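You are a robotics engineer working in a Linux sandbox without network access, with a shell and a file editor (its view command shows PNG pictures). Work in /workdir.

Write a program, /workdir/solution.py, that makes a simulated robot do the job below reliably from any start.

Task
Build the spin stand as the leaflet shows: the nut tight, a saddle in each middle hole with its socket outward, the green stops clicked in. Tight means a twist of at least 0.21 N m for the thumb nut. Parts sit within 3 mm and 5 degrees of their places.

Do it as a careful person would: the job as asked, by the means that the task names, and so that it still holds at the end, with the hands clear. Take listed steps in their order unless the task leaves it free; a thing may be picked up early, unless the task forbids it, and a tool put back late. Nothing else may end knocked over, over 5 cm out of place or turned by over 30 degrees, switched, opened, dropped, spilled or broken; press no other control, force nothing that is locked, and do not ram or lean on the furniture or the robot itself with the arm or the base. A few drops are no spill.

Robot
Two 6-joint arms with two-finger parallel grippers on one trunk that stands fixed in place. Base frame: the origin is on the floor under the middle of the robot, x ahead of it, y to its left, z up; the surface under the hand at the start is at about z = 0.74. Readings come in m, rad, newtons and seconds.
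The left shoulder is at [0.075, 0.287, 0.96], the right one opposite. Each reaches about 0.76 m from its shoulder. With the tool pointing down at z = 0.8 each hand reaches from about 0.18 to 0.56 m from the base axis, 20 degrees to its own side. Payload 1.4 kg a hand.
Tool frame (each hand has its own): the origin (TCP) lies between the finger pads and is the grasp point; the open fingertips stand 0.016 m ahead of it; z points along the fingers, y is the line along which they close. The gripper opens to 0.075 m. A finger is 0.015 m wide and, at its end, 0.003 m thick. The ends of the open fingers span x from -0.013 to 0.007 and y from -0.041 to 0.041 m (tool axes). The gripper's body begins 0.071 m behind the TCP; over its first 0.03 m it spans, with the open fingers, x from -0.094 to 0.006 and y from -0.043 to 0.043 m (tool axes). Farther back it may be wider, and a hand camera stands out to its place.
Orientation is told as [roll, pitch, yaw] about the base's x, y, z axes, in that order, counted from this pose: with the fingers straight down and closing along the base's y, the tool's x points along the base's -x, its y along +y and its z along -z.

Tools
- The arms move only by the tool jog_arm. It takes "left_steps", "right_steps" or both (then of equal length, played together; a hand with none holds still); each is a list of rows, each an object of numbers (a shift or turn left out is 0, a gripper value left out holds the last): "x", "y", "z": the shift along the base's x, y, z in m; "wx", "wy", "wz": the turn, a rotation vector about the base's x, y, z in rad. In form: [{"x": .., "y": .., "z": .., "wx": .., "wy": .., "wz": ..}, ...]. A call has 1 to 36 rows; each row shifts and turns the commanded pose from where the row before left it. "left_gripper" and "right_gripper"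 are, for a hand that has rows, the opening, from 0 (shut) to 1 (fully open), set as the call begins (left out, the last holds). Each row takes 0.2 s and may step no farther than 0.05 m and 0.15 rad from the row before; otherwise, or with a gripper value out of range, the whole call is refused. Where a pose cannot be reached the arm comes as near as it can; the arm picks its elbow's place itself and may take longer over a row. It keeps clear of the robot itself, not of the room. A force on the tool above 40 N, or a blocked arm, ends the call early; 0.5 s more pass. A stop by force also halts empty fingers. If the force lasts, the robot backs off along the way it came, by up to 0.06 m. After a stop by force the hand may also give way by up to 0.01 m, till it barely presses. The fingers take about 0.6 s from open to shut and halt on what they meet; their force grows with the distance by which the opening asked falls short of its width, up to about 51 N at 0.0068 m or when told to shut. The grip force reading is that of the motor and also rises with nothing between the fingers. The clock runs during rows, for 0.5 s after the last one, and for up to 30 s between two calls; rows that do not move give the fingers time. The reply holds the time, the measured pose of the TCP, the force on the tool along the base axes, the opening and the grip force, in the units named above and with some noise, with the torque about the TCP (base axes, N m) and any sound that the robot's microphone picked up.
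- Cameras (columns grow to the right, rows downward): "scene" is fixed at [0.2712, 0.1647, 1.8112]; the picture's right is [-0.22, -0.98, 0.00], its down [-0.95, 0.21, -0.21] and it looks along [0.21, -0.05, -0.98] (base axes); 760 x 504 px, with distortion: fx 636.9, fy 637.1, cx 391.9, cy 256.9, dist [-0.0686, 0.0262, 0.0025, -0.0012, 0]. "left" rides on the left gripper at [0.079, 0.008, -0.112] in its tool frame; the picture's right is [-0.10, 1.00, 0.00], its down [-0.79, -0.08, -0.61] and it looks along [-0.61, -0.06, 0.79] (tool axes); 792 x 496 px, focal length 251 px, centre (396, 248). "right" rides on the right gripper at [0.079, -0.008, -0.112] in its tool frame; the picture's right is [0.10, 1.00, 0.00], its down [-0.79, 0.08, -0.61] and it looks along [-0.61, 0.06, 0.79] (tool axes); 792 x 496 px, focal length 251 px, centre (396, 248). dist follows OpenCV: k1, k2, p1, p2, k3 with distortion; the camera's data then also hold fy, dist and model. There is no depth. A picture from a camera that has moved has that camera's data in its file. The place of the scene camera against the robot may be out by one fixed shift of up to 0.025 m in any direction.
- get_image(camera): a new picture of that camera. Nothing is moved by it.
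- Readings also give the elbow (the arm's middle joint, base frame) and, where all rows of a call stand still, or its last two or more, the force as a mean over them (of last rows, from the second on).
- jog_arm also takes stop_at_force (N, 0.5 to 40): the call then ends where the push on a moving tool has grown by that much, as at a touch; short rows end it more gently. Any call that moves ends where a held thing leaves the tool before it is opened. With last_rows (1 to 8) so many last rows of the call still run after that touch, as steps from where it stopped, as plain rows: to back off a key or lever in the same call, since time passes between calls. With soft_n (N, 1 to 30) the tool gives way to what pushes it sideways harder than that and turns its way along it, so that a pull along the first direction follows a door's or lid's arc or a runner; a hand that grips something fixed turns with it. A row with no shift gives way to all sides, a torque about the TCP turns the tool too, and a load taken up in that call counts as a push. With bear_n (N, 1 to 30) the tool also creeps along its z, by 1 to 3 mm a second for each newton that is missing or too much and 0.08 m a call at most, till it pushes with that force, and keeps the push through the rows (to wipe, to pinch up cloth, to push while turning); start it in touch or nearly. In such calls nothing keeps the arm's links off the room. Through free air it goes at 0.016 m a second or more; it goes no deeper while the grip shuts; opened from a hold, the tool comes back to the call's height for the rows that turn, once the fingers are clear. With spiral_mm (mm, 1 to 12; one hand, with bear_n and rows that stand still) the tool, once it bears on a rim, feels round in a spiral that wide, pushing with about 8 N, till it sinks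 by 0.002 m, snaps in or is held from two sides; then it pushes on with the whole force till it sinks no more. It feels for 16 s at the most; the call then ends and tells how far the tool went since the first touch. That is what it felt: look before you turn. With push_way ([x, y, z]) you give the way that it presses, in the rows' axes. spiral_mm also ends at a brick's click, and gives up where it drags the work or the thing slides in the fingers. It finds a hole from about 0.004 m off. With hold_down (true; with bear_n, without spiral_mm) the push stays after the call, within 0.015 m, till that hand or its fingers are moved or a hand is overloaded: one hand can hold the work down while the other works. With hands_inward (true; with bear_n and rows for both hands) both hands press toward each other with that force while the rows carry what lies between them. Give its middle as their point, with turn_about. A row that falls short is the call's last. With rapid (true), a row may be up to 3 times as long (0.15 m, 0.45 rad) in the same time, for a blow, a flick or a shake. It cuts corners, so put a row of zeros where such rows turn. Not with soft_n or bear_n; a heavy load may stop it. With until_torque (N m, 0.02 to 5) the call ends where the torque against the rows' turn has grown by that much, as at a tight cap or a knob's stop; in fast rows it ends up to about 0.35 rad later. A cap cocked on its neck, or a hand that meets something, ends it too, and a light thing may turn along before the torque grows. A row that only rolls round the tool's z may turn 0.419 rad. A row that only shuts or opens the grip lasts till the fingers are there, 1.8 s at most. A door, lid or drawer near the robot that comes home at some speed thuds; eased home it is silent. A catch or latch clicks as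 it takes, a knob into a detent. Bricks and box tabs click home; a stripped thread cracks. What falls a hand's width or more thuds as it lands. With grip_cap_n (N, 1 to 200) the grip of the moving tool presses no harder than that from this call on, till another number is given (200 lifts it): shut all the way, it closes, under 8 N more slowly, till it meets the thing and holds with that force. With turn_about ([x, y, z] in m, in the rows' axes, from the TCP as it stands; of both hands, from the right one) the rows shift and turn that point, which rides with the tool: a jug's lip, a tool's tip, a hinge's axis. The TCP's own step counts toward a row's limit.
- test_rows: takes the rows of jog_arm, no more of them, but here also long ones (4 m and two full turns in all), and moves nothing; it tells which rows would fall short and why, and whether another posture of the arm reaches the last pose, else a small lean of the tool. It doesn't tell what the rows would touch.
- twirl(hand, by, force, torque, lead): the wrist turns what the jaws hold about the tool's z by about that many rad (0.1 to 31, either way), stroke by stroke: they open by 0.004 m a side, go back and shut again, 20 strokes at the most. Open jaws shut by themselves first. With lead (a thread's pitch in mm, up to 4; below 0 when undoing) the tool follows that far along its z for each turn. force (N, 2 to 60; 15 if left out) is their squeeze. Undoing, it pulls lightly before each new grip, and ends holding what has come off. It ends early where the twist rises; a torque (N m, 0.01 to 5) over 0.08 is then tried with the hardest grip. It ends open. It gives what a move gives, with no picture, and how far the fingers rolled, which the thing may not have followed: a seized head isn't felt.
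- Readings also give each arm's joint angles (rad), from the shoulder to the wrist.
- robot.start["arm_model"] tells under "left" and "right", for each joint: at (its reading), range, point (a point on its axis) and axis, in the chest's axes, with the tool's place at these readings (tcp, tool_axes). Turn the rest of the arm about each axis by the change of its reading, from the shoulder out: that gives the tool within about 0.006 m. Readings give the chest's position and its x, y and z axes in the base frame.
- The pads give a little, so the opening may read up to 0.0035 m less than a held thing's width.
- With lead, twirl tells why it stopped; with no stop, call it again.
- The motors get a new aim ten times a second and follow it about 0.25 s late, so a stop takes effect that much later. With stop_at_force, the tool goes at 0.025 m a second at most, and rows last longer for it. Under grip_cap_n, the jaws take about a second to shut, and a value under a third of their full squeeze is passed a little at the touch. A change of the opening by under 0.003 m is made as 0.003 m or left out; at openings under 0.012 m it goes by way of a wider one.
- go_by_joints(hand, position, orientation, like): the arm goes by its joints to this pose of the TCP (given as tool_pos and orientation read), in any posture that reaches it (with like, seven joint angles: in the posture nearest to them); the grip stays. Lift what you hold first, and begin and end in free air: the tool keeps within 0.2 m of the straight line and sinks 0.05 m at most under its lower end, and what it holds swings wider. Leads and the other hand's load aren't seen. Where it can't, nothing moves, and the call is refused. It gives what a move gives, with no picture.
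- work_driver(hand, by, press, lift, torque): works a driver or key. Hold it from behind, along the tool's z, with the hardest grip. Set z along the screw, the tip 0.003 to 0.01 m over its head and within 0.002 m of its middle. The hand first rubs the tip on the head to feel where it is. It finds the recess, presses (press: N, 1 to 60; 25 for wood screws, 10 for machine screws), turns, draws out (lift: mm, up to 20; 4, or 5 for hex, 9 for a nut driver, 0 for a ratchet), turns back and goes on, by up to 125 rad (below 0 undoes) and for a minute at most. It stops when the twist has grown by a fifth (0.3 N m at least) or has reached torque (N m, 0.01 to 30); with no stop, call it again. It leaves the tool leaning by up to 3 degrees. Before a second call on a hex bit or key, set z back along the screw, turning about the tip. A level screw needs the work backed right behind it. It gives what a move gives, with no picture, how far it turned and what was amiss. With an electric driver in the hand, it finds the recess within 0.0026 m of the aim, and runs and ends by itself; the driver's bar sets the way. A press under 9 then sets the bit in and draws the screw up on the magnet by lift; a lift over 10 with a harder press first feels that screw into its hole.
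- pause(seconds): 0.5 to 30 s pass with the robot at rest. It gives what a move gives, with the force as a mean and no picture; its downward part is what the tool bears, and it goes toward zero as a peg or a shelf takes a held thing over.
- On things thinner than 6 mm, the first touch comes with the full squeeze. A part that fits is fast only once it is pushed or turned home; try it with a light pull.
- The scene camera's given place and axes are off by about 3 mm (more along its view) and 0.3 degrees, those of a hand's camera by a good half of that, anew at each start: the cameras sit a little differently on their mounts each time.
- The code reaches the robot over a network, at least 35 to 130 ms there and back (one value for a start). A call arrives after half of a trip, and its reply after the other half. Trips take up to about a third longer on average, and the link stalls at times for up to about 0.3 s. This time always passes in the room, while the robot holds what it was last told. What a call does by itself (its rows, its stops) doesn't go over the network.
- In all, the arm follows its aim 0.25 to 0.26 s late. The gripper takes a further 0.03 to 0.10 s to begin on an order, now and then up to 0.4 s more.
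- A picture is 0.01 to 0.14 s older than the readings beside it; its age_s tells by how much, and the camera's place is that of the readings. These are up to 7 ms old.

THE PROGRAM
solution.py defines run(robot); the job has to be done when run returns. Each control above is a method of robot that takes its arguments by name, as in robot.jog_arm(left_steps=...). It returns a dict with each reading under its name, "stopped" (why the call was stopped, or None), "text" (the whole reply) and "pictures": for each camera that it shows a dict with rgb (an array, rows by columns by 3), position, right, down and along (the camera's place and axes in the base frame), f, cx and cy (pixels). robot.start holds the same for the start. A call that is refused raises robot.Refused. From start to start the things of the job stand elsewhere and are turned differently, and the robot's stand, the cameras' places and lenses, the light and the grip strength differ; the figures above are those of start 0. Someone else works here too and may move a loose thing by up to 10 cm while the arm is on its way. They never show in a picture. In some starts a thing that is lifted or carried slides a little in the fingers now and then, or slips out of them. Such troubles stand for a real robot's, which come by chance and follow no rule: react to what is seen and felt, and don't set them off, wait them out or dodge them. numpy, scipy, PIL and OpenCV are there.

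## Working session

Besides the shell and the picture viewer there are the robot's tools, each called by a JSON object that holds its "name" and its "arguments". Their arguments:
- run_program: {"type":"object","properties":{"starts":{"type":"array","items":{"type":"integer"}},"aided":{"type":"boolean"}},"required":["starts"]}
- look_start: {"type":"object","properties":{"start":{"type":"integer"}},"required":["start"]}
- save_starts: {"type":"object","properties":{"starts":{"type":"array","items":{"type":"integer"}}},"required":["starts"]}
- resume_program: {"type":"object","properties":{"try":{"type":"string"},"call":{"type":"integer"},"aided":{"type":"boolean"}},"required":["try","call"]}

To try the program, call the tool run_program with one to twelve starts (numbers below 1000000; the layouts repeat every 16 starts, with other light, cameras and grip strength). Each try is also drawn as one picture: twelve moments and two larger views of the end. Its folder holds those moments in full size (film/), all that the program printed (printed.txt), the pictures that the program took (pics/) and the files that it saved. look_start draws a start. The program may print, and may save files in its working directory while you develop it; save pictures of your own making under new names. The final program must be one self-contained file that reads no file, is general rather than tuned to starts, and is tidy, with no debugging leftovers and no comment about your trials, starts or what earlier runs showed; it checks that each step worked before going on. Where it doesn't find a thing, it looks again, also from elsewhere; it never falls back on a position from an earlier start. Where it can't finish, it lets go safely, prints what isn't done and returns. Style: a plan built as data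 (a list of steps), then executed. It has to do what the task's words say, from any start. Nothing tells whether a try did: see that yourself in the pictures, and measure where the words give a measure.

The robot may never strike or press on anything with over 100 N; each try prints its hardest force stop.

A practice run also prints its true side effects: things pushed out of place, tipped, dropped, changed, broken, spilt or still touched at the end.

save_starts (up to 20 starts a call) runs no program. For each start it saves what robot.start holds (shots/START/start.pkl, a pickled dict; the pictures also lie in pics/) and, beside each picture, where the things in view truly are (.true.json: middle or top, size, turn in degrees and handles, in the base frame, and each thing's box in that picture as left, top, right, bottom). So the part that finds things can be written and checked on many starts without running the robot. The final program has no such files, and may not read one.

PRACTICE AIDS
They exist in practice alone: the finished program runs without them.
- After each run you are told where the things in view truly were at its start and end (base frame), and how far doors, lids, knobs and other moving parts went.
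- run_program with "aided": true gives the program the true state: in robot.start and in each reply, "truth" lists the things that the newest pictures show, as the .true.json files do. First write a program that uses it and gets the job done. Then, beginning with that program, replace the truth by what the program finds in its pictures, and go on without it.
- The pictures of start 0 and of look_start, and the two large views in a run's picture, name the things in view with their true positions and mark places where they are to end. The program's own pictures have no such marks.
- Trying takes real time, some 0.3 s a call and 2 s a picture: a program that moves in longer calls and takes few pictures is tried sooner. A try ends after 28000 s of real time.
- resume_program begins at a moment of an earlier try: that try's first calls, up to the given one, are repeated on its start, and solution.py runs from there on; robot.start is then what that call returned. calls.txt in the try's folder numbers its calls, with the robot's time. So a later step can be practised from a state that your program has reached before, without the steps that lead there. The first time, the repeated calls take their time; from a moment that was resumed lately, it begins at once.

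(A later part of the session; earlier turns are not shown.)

View /workdir/tmp/a.png

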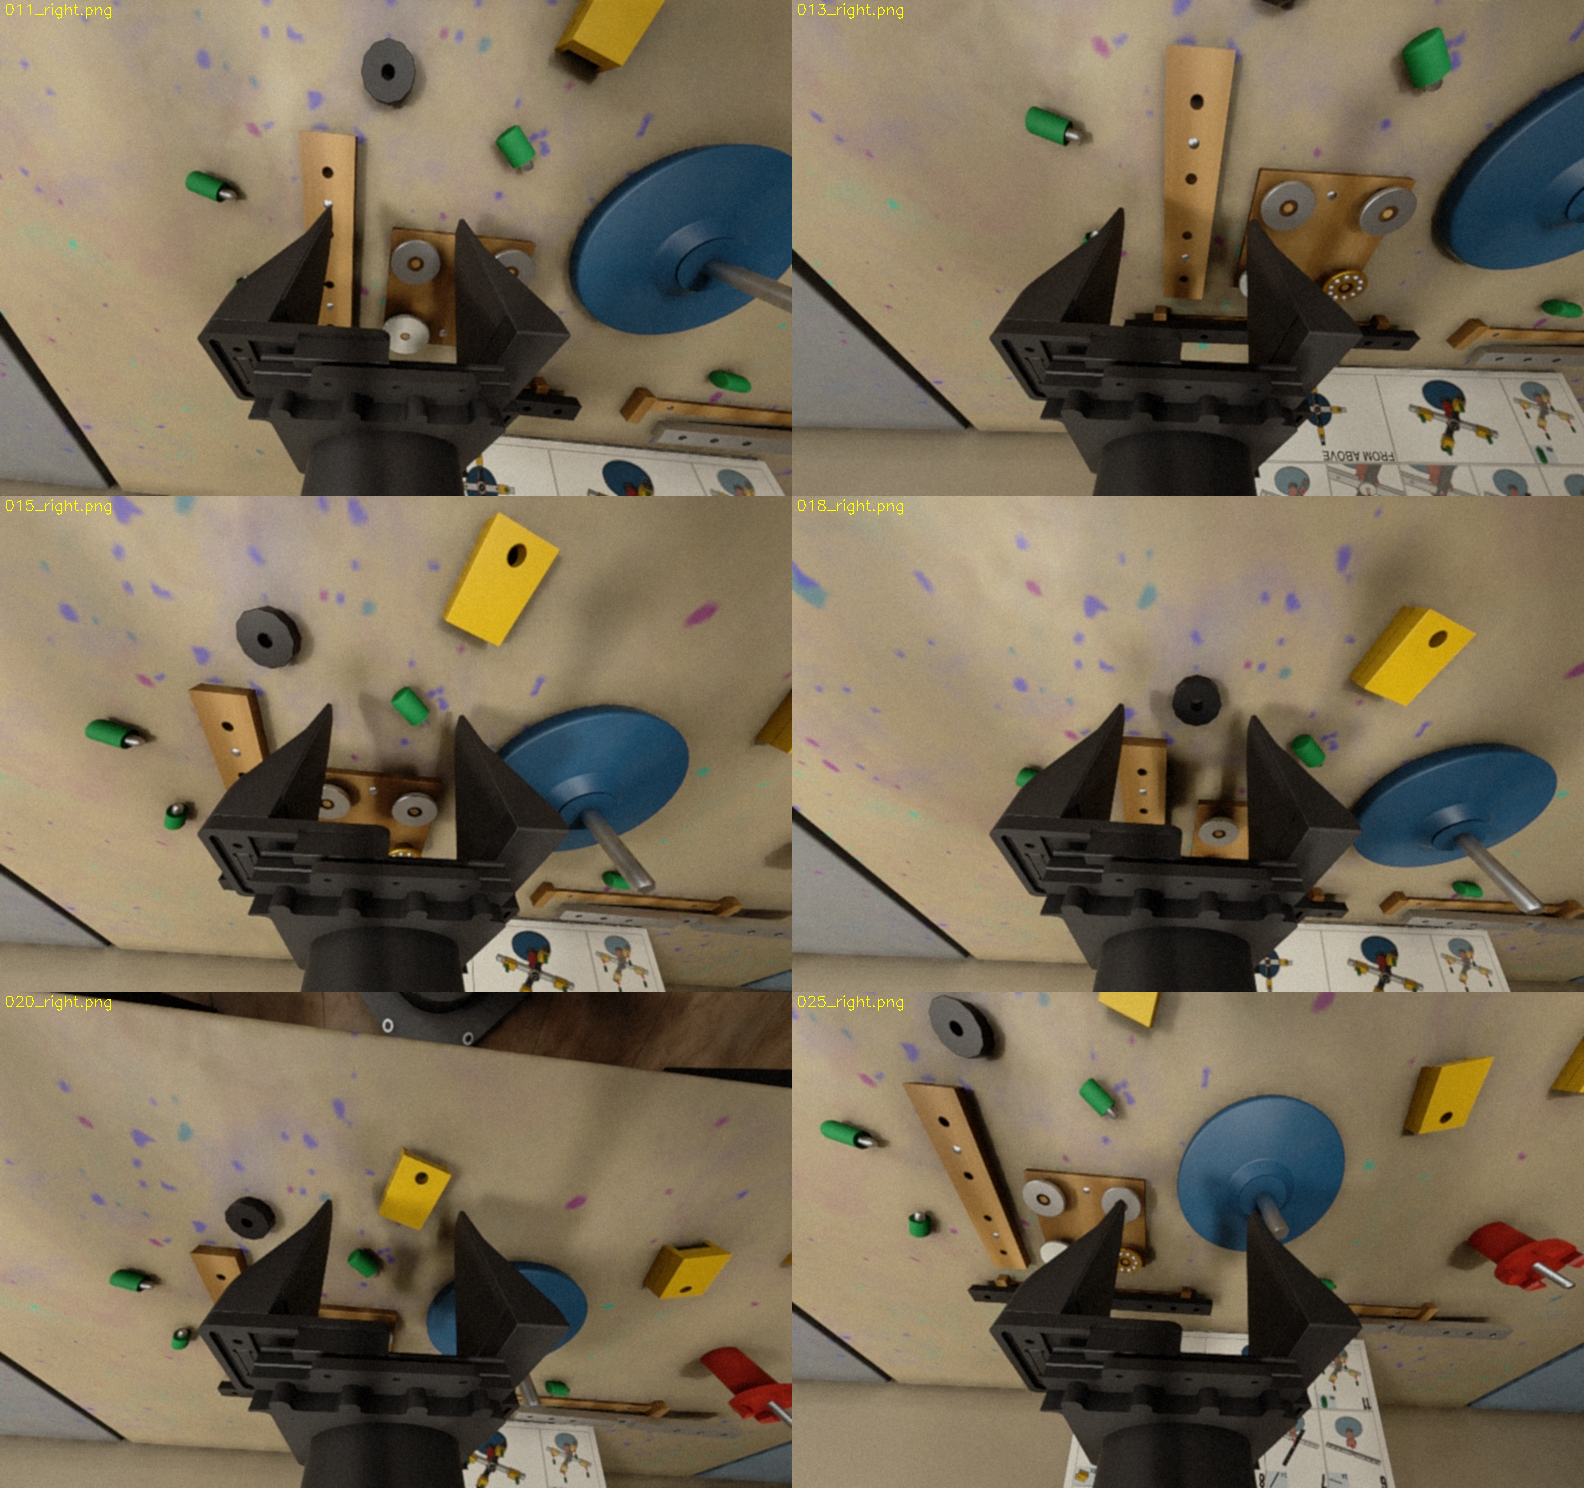

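View /workdir/tmp/b.png

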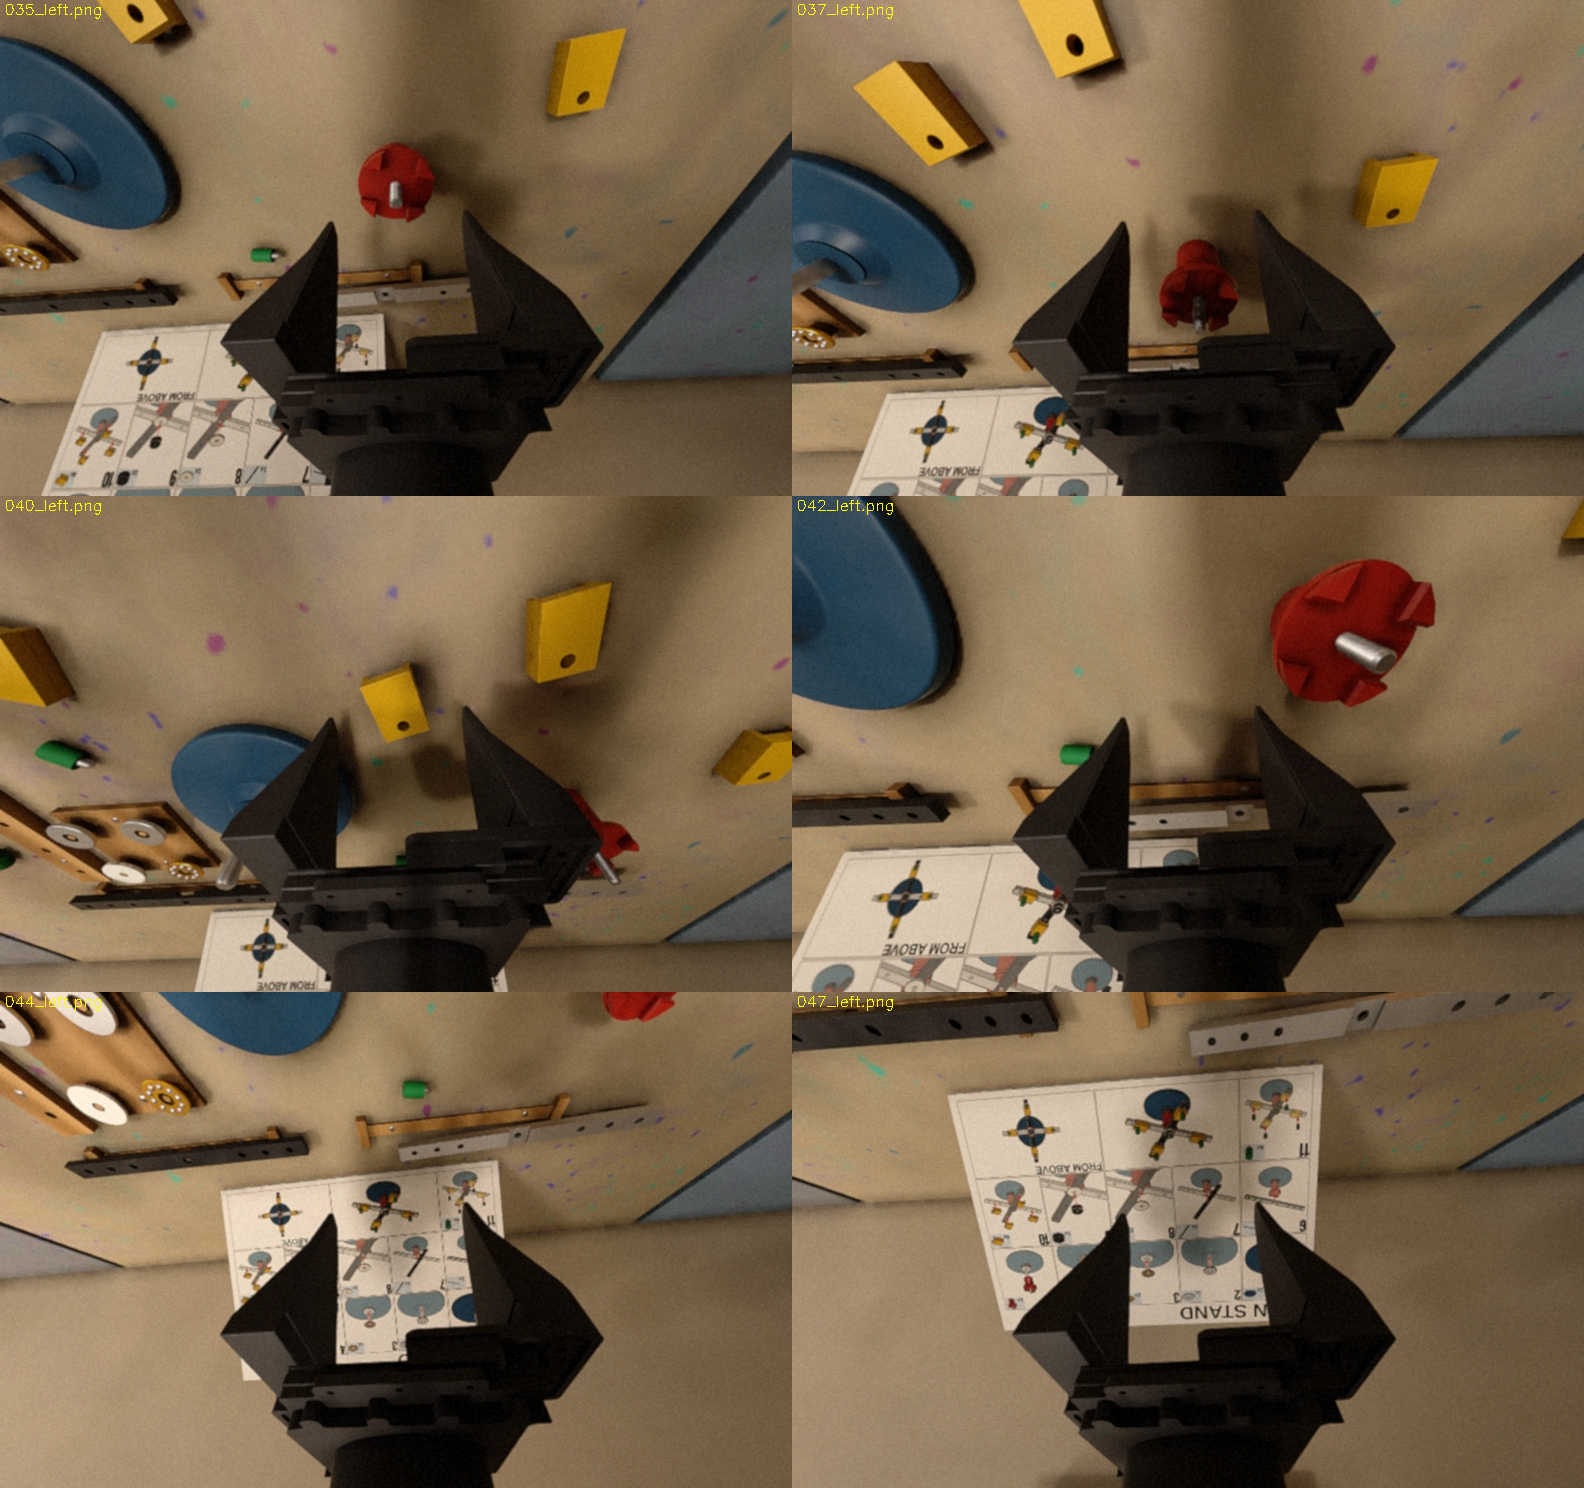

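```bash
cd /workdir; mkdir -p dev; cat > dev/kin0.py <<'EOF'
import numpy as np, pickle
from scipy.spatial.transform import Rotation as Rot
R0=np.diag([-1.,1,-1])
def ori(r): return Rot.from_euler('xyz',r).as_matrix()@R0
def rotv(w): return Rot.from_rotvec(w).as_matrix()
def logr(R): return Rot.from_matrix(R).as_rotvec()
IDX=[0,1,3,4,5,6]
class Kin:
    def __init__(s,start,h):
        m=start['arm_model'][h]
        s.at=np.array(m['at'])[IDX]; s.rng=np.array(m['range'])[IDX]
        c=np.array([0,0,0.96])
        s.pt=np.array(m['point'])[IDX]+c; s.ax=np.array(m['axis'])[IDX]; s.ax/=np.linalg.norm(s.ax,axis=1)[:,None]
        s.tcp=np.array(m['tcp'])+c; u,_,v=np.linalg.svd(np.array(m['tool_axes']).T); s.R=u@v
    def fk(s,q,jac=False):
        R=np.eye(3); t=np.zeros(3); A=[];P=[]
        for i in range(6):
            A.append(R@s.ax[i]); P.append(R@s.pt[i]+t)
            r=rotv(s.ax[i]*(q[i]-s.at[i]))
            t=t+R@(s.pt[i]-r@s.pt[i]); R=R@r
        p=R@s.tcp+t; Rt=R@s.R
        if jac:
            A=np.array(A);P=np.array(P)
            return p,Rt,np.vstack([np.cross(A,p-P).T,A.T])
        return p,Rt
    def ik(s,p,R,q0):
        q=np.array(q0,float)
        for i in range(60):
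            pp,RR,J=s.fk(q,True)
            e=np.r_[p-pp,logr(R@RR.T)]
            if np.abs(e).max()<1e-6: return q,True
            dq=np.linalg.solve(J.T@J+1e-5*np.eye(6),J.T@e)
            q=np.clip(q+dq*min(1,0.3/np.abs(dq).max()),s.rng[:,0],s.rng[:,1])
        return q,False
EOF
cat > tmp/t1.py <<'EOF'
import sys; sys.path.insert(0,'/workdir/dev')
from kin0 import *
np.set_printoptions(precision=4,suppress=True,linewidth=160)
for i in [0,1,2,5]:
  st=pickle.load(open(f'/workdir/shots/{i}/start.pkl','rb'))
  for h in ['left','right']:
    k=Kin(st,h)
    q=np.array([0,0,np.pi/2,np.pi/2,np.pi/2,0])
    p,R,J=k.fk(q,True)
    print(i,h,p,R.round(4).tolist())
    if i==0:
        R_=np.eye(3); t=np.zeros(3)
        for j in range(6):
            print('   ',R_@k.ax[j],R_@k.pt[j]+t)
            r=rotv(k.ax[j]*(q[j]-k.at[j])); t=t+R_@(k.pt[j]-r@k.pt[j]); R_=R_@r
    c=st['pictures'][h]; Rt=ori(st[h+'_orientation']); pt=np.array(st[h+'_tool_pos'])
    print('  cam',Rt.T@(c['position']-pt),Rt.T@c['right'],Rt.T@c['down'],Rt.T@c['along'])
k=Kin(st,'right')
for z in [0.75,0.80,0.85,0.90]:
    s=f'z {z}: '
    for tilt in [0,10,20,30,40,50]:
        q=np.array([0,0.3,1.5,1.2,1.57,0]); ok_r=[]
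        for r in np.arange(0.30,0.8,0.005):
            q2,ok=k.ik(np.array([0.06+r,-0.3,z]),ori([0,-np.radians(tilt),0]),q)
            if ok: q=q2; ok_r.append(r)
        s+=f'{tilt}: {max(ok_r):.3f} (elbow {q[2]:.2f}, w {q[3]:.2f}) '
    print(s)
EOF
python3 tmp/t1.py
```

```text
0 left [0.281  0.3    1.0437] [[-1.0, 0.0, -0.0], [0.0, 1.0, 0.0001], [0.0, 0.0001, -1.0]]
    [ 0.  0. -1.] [0.06   0.3    0.9191]
    [-0.  1.  0.] [0.08   0.2999 0.96  ]
    [-0.  1.  0.] [0.08  0.3   1.224]
    [-0.  1.  0.] [0.325  0.3001 1.284 ]
    [1. 0. 0.] [0.3645 0.3    1.2099]
    [ 0.     -0.0001  1.    ] [0.3251 0.3    1.1747]
  cam [ 0.0793  0.0081 -0.1123] [-0.0942  0.9956  0.0004] [-0.7864 -0.0741 -0.6133] [-0.6105 -0.058   0.79  ]
0 right [ 0.281  -0.3     1.0437] [[-1.0, 0.0001, 0.0001], [0.0001, 1.0, 0.0], [-0.0001, 0.0, -1.0]]
    [0. 0. 1.] [ 0.06   -0.3     0.9191]
    [0. 1. 0.] [ 0.08 -0.3   0.96]
    [ 0.  1. -0.] [ 0.08   -0.3     1.2241]
    [ 0.  1. -0.] [ 0.325 -0.3    1.284]
    [-1.     -0.     -0.0001] [ 0.3645 -0.3     1.21  ]
    [ 0.0001  0.0001 -1.    ] [ 0.325  -0.3     1.1747]
  cam [ 0.0786 -0.008  -0.1126] [ 0.1002  0.995  -0.0009] [-0.7868  0.0787 -0.6121] [-0.6089  0.0621  0.7908]
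1 left [0.281  0.3    1.0438] [[-1.0, -0.0, 0.0001], [-0.0, 1.0, -0.0], [-0.0001, -0.0, -1.0]]
  cam [ 0.0797  0.0076 -0.1126] [-0.0968  0.9952  0.0006] [-0.7874 -0.0763 -0.6117] [-0.6087 -0.0597  0.7912]
1 right [ 0.2809 -0.3     1.0437] [[-1.0, 0.0001, -0.0], [0.0001, 1.0, 0.0], [0.0, 0.0, -1.0]]
  cam [ 0.0783 -0.0076 -0.1128] [ 0.0977  0.9953 -0.0016] [-0.7881  0.0764 -0.6108] [-0.6078  0.061   0.7918]
2 left [0.281  0.3    1.0437] [[-1.0, 0.0, -0.0001], [0.0, 1.0, 0.0001], [0.0001, 0.0001, -1.0]]
  cam [ 0.0788  0.0072 -0.1121] [-0.0977  0.9952  0.0004] [-0.7861 -0.0769 -0.6133] [-0.6104 -0.0601  0.7898]
2 right [ 0.281  -0.3     1.0437] [[-1.0, 0.0001, 0.0001], [0.0001, 1.0, -0.0001], [-0.0001, -0.0001, -1.0]]
  cam [ 0.0794 -0.0073 -0.113 ] [0.0963 0.9954 0.0001] [-0.7874  0.0763 -0.6118] [-0.6089  0.059   0.7911]
5 left [0.281  0.3    1.0438] [[-1.0, -0.0, 0.0001], [-0.0, 1.0, -0.0001], [-0.0001, -0.0001, -1.0]]
  cam [ 0.0789  0.0082 -0.1124] [-0.0977  0.9952  0.0027] [-0.7861 -0.0756 -0.6135] [-0.6103 -0.0621  0.7897]
5 right [ 0.2811 -0.3     1.0437] [[-1.0, 0.0001, -0.0], [0.0001, 1.0, -0.0], [0.0, -0.0, -1.0]]
  cam [ 0.0791 -0.0081 -0.1126] [0.0979 0.9952 0.0033] [-0.7865  0.0794 -0.6125] [-0.6099  0.0574  0.7904]
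z 0.75: 0: 0.490 (elbow 0.38, w 1.32) 10: 0.530 (elbow 0.47, w 1.11) 20: 0.575 (elbow 0.37, w 0.98) 30: 0.615 (elbow 0.45, w 0.74) 40: 0.655 (elbow 0.41, w 0.55) 50: 0.690 (elbow 0.39, w 0.34) 
z 0.8: 0: 0.485 (elbow 0.36, w 1.43) 10: 0.525 (elbow 0.44, w 1.22) 20: 0.570 (elbow 0.34, w 1.09) 30: 0.610 (elbow 0.47, w 0.83) 40: 0.650 (elbow 0.50, w 0.60) 50: 0.690 (elbow 0.37, w 0.44) 
z 0.85: 0: 0.470 (elbow 0.53, w 1.44) 10: 0.515 (elbow 0.40, w 1.34) 20: 0.560 (elbow 0.29, w 1.21) 30: 0.600 (elbow 0.49, w 0.92) 40: 0.645 (elbow 0.40, w 0.75) 50: 0.685 (elbow 0.36, w 0.55) 
z 0.9: 0: 0.450 (elbow 0.62, w 1.50) 10: 0.500 (elbow 0.33, w 1.48) 20: 0.540 (elbow 0.49, w 1.21) 30: 0.585 (elbow 0.49, w 1.02) 40: 0.630 (elbow 0.48, w 0.81) 50: 0.675 (elbow 0.35, w 0.65) 
```

```bash
cd /workdir; cat > dev/exp0.py <<'EOF'
import sys,time,pickle,os
sys.path.insert(0,'/workdir/dev')
from kin0 import *
KEYS=['x','y','z','wx','wy','wz']
class Rec:
    def __init__(s,robot): s.r=robot; s.log=[('start',{},robot.start)]; s.start=robot.start; s.last=robot.start
    def __getattr__(s,n):
        def f(**kw):
            t=time.time()
            r=getattr(s.r,n)(**kw); r['_real']=time.time()-t; s.log.append((n,kw,r))
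            if 'time' in r: s.last=r
            return r
        return f
    def save(s): pickle.dump(s.log,open('log.pkl','wb'))
class Arm:
    def __init__(s,rec,h):
        s.r=rec; s.h=h; s.k=Kin(rec.start,h); s.p,s.R=s.pose(); s.qc=s.q()
    def pose(s): return np.array(s.r.last[s.h+'_tool_pos']), ori(s.r.last[s.h+'_orientation'])
    def q(s): return np.array(s.r.last[s.h+'_joint angles'])[IDX]
    def goq(s,q,still=1,**kw):
        n=1
        while True:
            P=[(s.p,s.R)]+[s.k.fk(s.qc+(q-s.qc)*(i+1)/n) for i in range(n)]
            rows=[np.r_[b[0]-a[0],logr(b[1]@a[1].T)] for a,b in zip(P,P[1:])]
            if max(np.linalg.norm(r[:3]) for r in rows)<0.045 and max(np.linalg.norm(r[3:]) for r in rows)<0.14: break
            n+=1
        rows=[dict(zip(KEYS,map(float,r))) for r in rows]+[{}]*still
        for i in range(0,len(rows),36):
            r=s.r.jog_arm(**{s.h+'_steps':rows[i:i+36]},**kw)
        s.p,s.R=P[-1]; s.qc=np.array(q); r['_qc']=s.qc; r['_h']=s.h
        return r
    def go(s,p,R,**kw):
        q,ok=s.k.ik(np.array(p),R,s.qc)
        if not ok: return None
        return s.goq(q,**kw)
EOF
cat > solution.py <<'EOF'
import sys; sys.path.insert(0,'/workdir/dev')
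from exp0 import *
def run(robot):
    t0=time.time(); print('wall',t0)
    rec=Rec(robot); L,R=Arm(rec,'left'),Arm(rec,'right')
    rng=np.random.default_rng(int(abs(robot.start['left_tool_pos'][0])*1e4))
    L.go([0.25,0.45,0.98],ori([0,0,0])); R.go([0.25,-0.45,0.98],ori([0,0,0]))
    rec.get_image(camera='scene')
    for A,sg in ((R,-1),(L,1)):
        n=0
        while n<22:
            p=[rng.uniform(0.3,0.6),sg*rng.uniform(-0.1,0.35),rng.uniform(0.87,0.93)]
            az=np.arctan2(p[1]-sg*0.3,p[0]-0.06)
            Rt=rotv([0,0,az+rng.uniform(-1.6,1.6)*(rng.random()<0.6)])@ori([rng.uniform(-.2,.2),-rng.uniform(-0.2,0.6),0])
            q,ok=A.k.ik(np.array(p),Rt,A.qc)
            if not ok or q[2]<0.45: continue
            if min(A.k.fk(A.qc+(q-A.qc)*t)[0][2] for t in np.linspace(0,1,8))<0.86: continue
            A.goq(q,still=2); rec.get_image(camera=A.h); n+=1
        A.go([0.47,sg*0.1,0.9],ori([0,-0.35,0]))
        if sg==-1:
          q0=A.qc.copy()
          for j in range(6):
            for d in [0.03,0.035,0.04,0.03,0.02,0.01,0.0,-0.01,-0.02,-0.025,0]:
                q=q0.copy(); q[j]+=d*(1 if j<3 else 1.5); A.goq(q,still=0)
                if d in(0.04,0.0,-0.025): rec.get_image(camera=A.h)
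        A.go([0.25,sg*0.45,0.98],ori([0,0,0]))
    rec.save(); print('wall',time.time(),time.time()-t0)
EOF
```

```text
(no output)
```

{"name": "run_program", "arguments": {"starts": [0,1,2,12], "aided": true}}

```text
start 0: the program ran to its end; ended at 201 s after 185 calls; force stops 0; side effects: none; picture: runs/004_start0/film.png
truly, at the start (base frame, m): bearing ring middle [0.483, -0.065, 0.76], turned -90.0 degrees; ball cage middle [0.553, -0.065, 0.761], turned -90.0 degrees; bearing ring middle [0.483, -0.135, 0.76], turned -90.0 degrees; red hub middle [0.494, 0.33, 0.778], turned 166.0 degrees; silver arm middle [0.649, 0.304, 0.755], turned 96.0 degrees; black arm middle [0.628, -0.108, 0.757], turned -90.0 degrees; clamp disc middle [0.553, -0.135, 0.76], turned -90.0 degrees; yellow saddle middle [0.328, -0.048, 0.749], turned 163.0 degrees; yellow saddle middle [0.336, 0.277, 0.749], turned 12.0 degrees; yellow saddle middle [0.372, 0.18, 0.749], turned 16.0 degrees; yellow saddle middle [0.44, 0.465, 0.749], turned 5.0 degrees; thumb nut middle [0.365, -0.165, 0.746], turned 49.0 degrees; green stop peg middle [0.581, 0.179, 0.748], turned 82.0 degrees; green stop peg middle [0.4, -0.078, 0.748], turned 47.0 degrees; green stop peg middle [0.446, -0.287, 0.748], turned 71.0 degrees; green stop peg middle [0.531, -0.278, 0.748], turned 154.0 degrees
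truly, at the end (base frame, m): bearing ring middle [0.483, -0.065, 0.76], turned -90.0 degrees; ball cage middle [0.553, -0.065, 0.761], turned -90.0 degrees; bearing ring middle [0.483, -0.135, 0.76], turned -90.0 degrees; red hub middle [0.494, 0.33, 0.778], turned 166.0 degrees; silver arm middle [0.649, 0.304, 0.755], turned 96.0 degrees; black arm middle [0.628, -0.108, 0.757], turned -90.0 degrees; clamp disc middle [0.553, -0.135, 0.76], turned -90.0 degrees; yellow saddle middle [0.328, -0.048, 0.749], turned 163.0 degrees; yellow saddle middle [0.336, 0.277, 0.749], turned 12.0 degrees; yellow saddle middle [0.372, 0.18, 0.749], turned 16.0 degrees; yellow saddle middle [0.44, 0.465, 0.749], turned 5.0 degrees; thumb nut middle [0.365, -0.165, 0.746], turned 49.0 degrees; green stop peg middle [0.581, 0.179, 0.748], turned 82.0 degrees; green stop peg middle [0.4, -0.078, 0.748], turned 47.0 degrees; green stop peg middle [0.446, -0.287, 0.748], turned 71.0 degrees; green stop peg middle [0.531, -0.278, 0.748], turned 154.0 degrees
wall 1798327991.1515152
wall 1798328265.386937 274.2354226112366

start 1: the program ran to its end; ended at 203 s after 185 calls; force stops 0; side effects: none; picture: runs/004_start1/film.png
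truly, at the start (base frame, m): bearing ring middle [0.483, 0.035, 0.76], turned -90.0 degrees; ball cage middle [0.555, 0.034, 0.761], turned -86.0 degrees; bearing ring middle [0.483, -0.035, 0.76], turned -90.0 degrees; red hub middle [0.321, 0.284, 0.778], turned 135.0 degrees; silver arm middle [0.637, 0.365, 0.757], turned -90.0 degrees; black arm middle [0.628, -0.008, 0.757], turned -90.0 degrees; clamp disc middle [0.553, -0.035, 0.76], turned -90.0 degrees; yellow saddle middle [0.294, 0.036, 0.749], turned 91.0 degrees; yellow saddle middle [0.43, 0.373, 0.749], turned 142.0 degrees; yellow saddle middle [0.549, 0.305, 0.749], turned 47.0 degrees; yellow saddle middle [0.51, 0.496, 0.749], turned -141.0 degrees; thumb nut middle [0.524, -0.188, 0.746], turned -4.0 degrees; green stop peg middle [0.342, 0.155, 0.748], turned -28.0 degrees; green stop peg middle [0.31, -0.103, 0.748], turned -66.0 degrees; green stop peg middle [0.665, -0.006, 0.748], turned -152.0 degrees; green stop peg middle [0.664, -0.203, 0.748], turned 101.0 degrees
truly, at the end (base frame, m): bearing ring middle [0.483, 0.035, 0.76], turned -90.0 degrees; ball cage middle [0.555, 0.034, 0.761], turned -86.0 degrees; bearing ring middle [0.483, -0.035, 0.76], turned -90.0 degrees; red hub middle [0.321, 0.284, 0.778], turned 135.0 degrees; silver arm middle [0.637, 0.365, 0.757], turned -90.0 degrees; black arm middle [0.628, -0.008, 0.757], turned -90.0 degrees; clamp disc middle [0.553, -0.035, 0.76], turned -90.0 degrees; yellow saddle middle [0.294, 0.036, 0.749], turned 91.0 degrees; yellow saddle middle [0.43, 0.373, 0.749], turned 142.0 degrees; yellow saddle middle [0.549, 0.305, 0.749], turned 47.0 degrees; yellow saddle middle [0.51, 0.496, 0.749], turned -141.0 degrees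; thumb nut middle [0.524, -0.188, 0.746], turned -4.0 degrees; green stop peg middle [0.342, 0.155, 0.748], turned -28.0 degrees; green stop peg middle [0.31, -0.103, 0.748], turned -66.0 degrees; green stop peg middle [0.665, -0.006, 0.748], turned -152.0 degrees; green stop peg middle [0.664, -0.203, 0.748], turned 101.0 degrees
wall 1798327989.9572196
wall 1798328276.9870095 287.02979135513306

start 2: the program ran to its end; ended at 200 s after 185 calls; force stops 0; side effects: none; picture: runs/004_start2/film.png
truly, at the start (base frame, m): bearing ring middle [0.483, 0.035, 0.76], turned -90.0 degrees; ball cage middle [0.553, 0.035, 0.761], turned -90.0 degrees; bearing ring middle [0.483, -0.035, 0.76], turned -90.0 degrees; red hub middle [0.304, 0.329, 0.778], turned -20.0 degrees; silver arm middle [0.628, 0.328, 0.757], turned -90.0 degrees; black arm middle [0.645, -0.126, 0.752], turned -95.0 degrees; clamp disc middle [0.553, -0.035, 0.76], turned -90.0 degrees; yellow saddle middle [0.425, 0.324, 0.749], turned -164.0 degrees; yellow saddle middle [0.433, 0.478, 0.749], turned 20.0 degrees; yellow saddle middle [0.552, 0.308, 0.749], turned 168.0 degrees; yellow saddle middle [0.497, 0.4, 0.749], turned 2.0 degrees; thumb nut middle [0.339, -0.022, 0.746], turned -66.0 degrees; green stop peg middle [0.582, 0.149, 0.748], turned 30.0 degrees; green stop peg middle [0.413, -0.032, 0.748], turned -178.0 degrees; green stop peg middle [0.573, 0.096, 0.748], turned -61.0 degrees; green stop peg middle [0.404, 0.007, 0.748], turned 178.0 degrees
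truly, at the end (base frame, m): bearing ring middle [0.483, 0.035, 0.76], turned -90.0 degrees; ball cage middle [0.553, 0.035, 0.761], turned -90.0 degrees; bearing ring middle [0.483, -0.035, 0.76], turned -90.0 degrees; red hub middle [0.304, 0.329, 0.778], turned -20.0 degrees; silver arm middle [0.628, 0.328, 0.757], turned -90.0 degrees; black arm middle [0.645, -0.126, 0.752], turned -95.0 degrees; clamp disc middle [0.553, -0.035, 0.76], turned -90.0 degrees; yellow saddle middle [0.425, 0.324, 0.749], turned -164.0 degrees; yellow saddle middle [0.433, 0.478, 0.749], turned 20.0 degrees; yellow saddle middle [0.552, 0.308, 0.749], turned 168.0 degrees; yellow saddle middle [0.497, 0.4, 0.749], turned 2.0 degrees; thumb nut middle [0.339, -0.022, 0.746], turned -66.0 degrees; green stop peg middle [0.582, 0.149, 0.748], turned 30.0 degrees; green stop peg middle [0.413, -0.032, 0.748], turned -178.0 degrees; green stop peg middle [0.573, 0.096, 0.748], turned -61.0 degrees; green stop peg middle [0.404, 0.007, 0.748], turned 178.0 degrees
wall 1798327995.4265256
wall 1798328266.0677848 270.6412603855133

start 12: the program ran to its end; ended at 202 s after 185 calls; force stops 0; side effects: none; picture: runs/004_start12/film.png
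truly, at the start (base frame, m): bearing ring middle [0.533, -0.115, 0.76], turned -90.0 degrees; ball cage middle [0.603, -0.118, 0.761], turned -91.0 degrees; bearing ring middle [0.533, -0.185, 0.76], turned -90.0 degrees; red hub middle [0.478, 0.135, 0.778], turned 16.0 degrees; silver arm middle [0.678, 0.178, 0.757], turned -90.0 degrees; black arm middle [0.678, -0.158, 0.757], turned -90.0 degrees; clamp disc middle [0.603, -0.185, 0.76], turned -90.0 degrees; yellow saddle middle [0.36, 0.07, 0.749], turned -98.0 degrees; yellow saddle middle [0.489, 0.272, 0.749], turned 145.0 degrees; yellow saddle middle [0.59, 0.216, 0.749], turned 167.0 degrees; yellow saddle middle [0.494, 0.36, 0.749], turned 55.0 degrees; thumb nut middle [0.559, -0.41, 0.746], turned -132.0 degrees; green stop peg middle [0.37, -0.267, 0.748], turned -19.0 degrees; green stop peg middle [0.353, -0.016, 0.748], turned 142.0 degrees; green stop peg middle [0.499, -0.353, 0.748], turned 160.0 degrees; green stop peg middle [0.345, -0.106, 0.748], turned -89.0 degrees
truly, at the end (base frame, m): bearing ring middle [0.533, -0.115, 0.76], turned -90.0 degrees; ball cage middle [0.603, -0.118, 0.761], turned -91.0 degrees; bearing ring middle [0.533, -0.185, 0.76], turned -90.0 degrees; red hub middle [0.478, 0.135, 0.778], turned 16.0 degrees; silver arm middle [0.678, 0.178, 0.757], turned -90.0 degrees; black arm middle [0.678, -0.158, 0.757], turned -90.0 degrees; clamp disc middle [0.603, -0.185, 0.76], turned -90.0 degrees; yellow saddle middle [0.36, 0.07, 0.749], turned -98.0 degrees; yellow saddle middle [0.489, 0.272, 0.749], turned 145.0 degrees; yellow saddle middle [0.59, 0.216, 0.749], turned 167.0 degrees; yellow saddle middle [0.494, 0.36, 0.749], turned 55.0 degrees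; thumb nut middle [0.559, -0.41, 0.746], turned -132.0 degrees; green stop peg middle [0.37, -0.267, 0.748], turned -19.0 degrees; green stop peg middle [0.353, -0.016, 0.748], turned 142.0 degrees; green stop peg middle [0.499, -0.353, 0.748], turned 160.0 degrees; green stop peg middle [0.345, -0.106, 0.748], turned -89.0 degrees
wall 1798327993.5774605
wall 1798328271.4072127 277.8297529220581
```

```bash
cd /workdir; ls runs; cat runs/*/printed.txt | grep wall; df -h /workdir
```

```text
002_start2
003_start0
004_start0
004_start1
004_start12
004_start2
wall 1798327991.1515152
wall 1798328265.386937 274.2354226112366
wall 1798327989.9572196
wall 1798328276.9870095 287.02979135513306
wall 1798327993.5774605
wall 1798328271.4072127 277.8297529220581
wall 1798327995.4265256
wall 1798328266.0677848 270.6412603855133
Filesystem      Size  Used Avail Use% Mounted on
/dev/vda        252G  2.0G   80G   3% /
```

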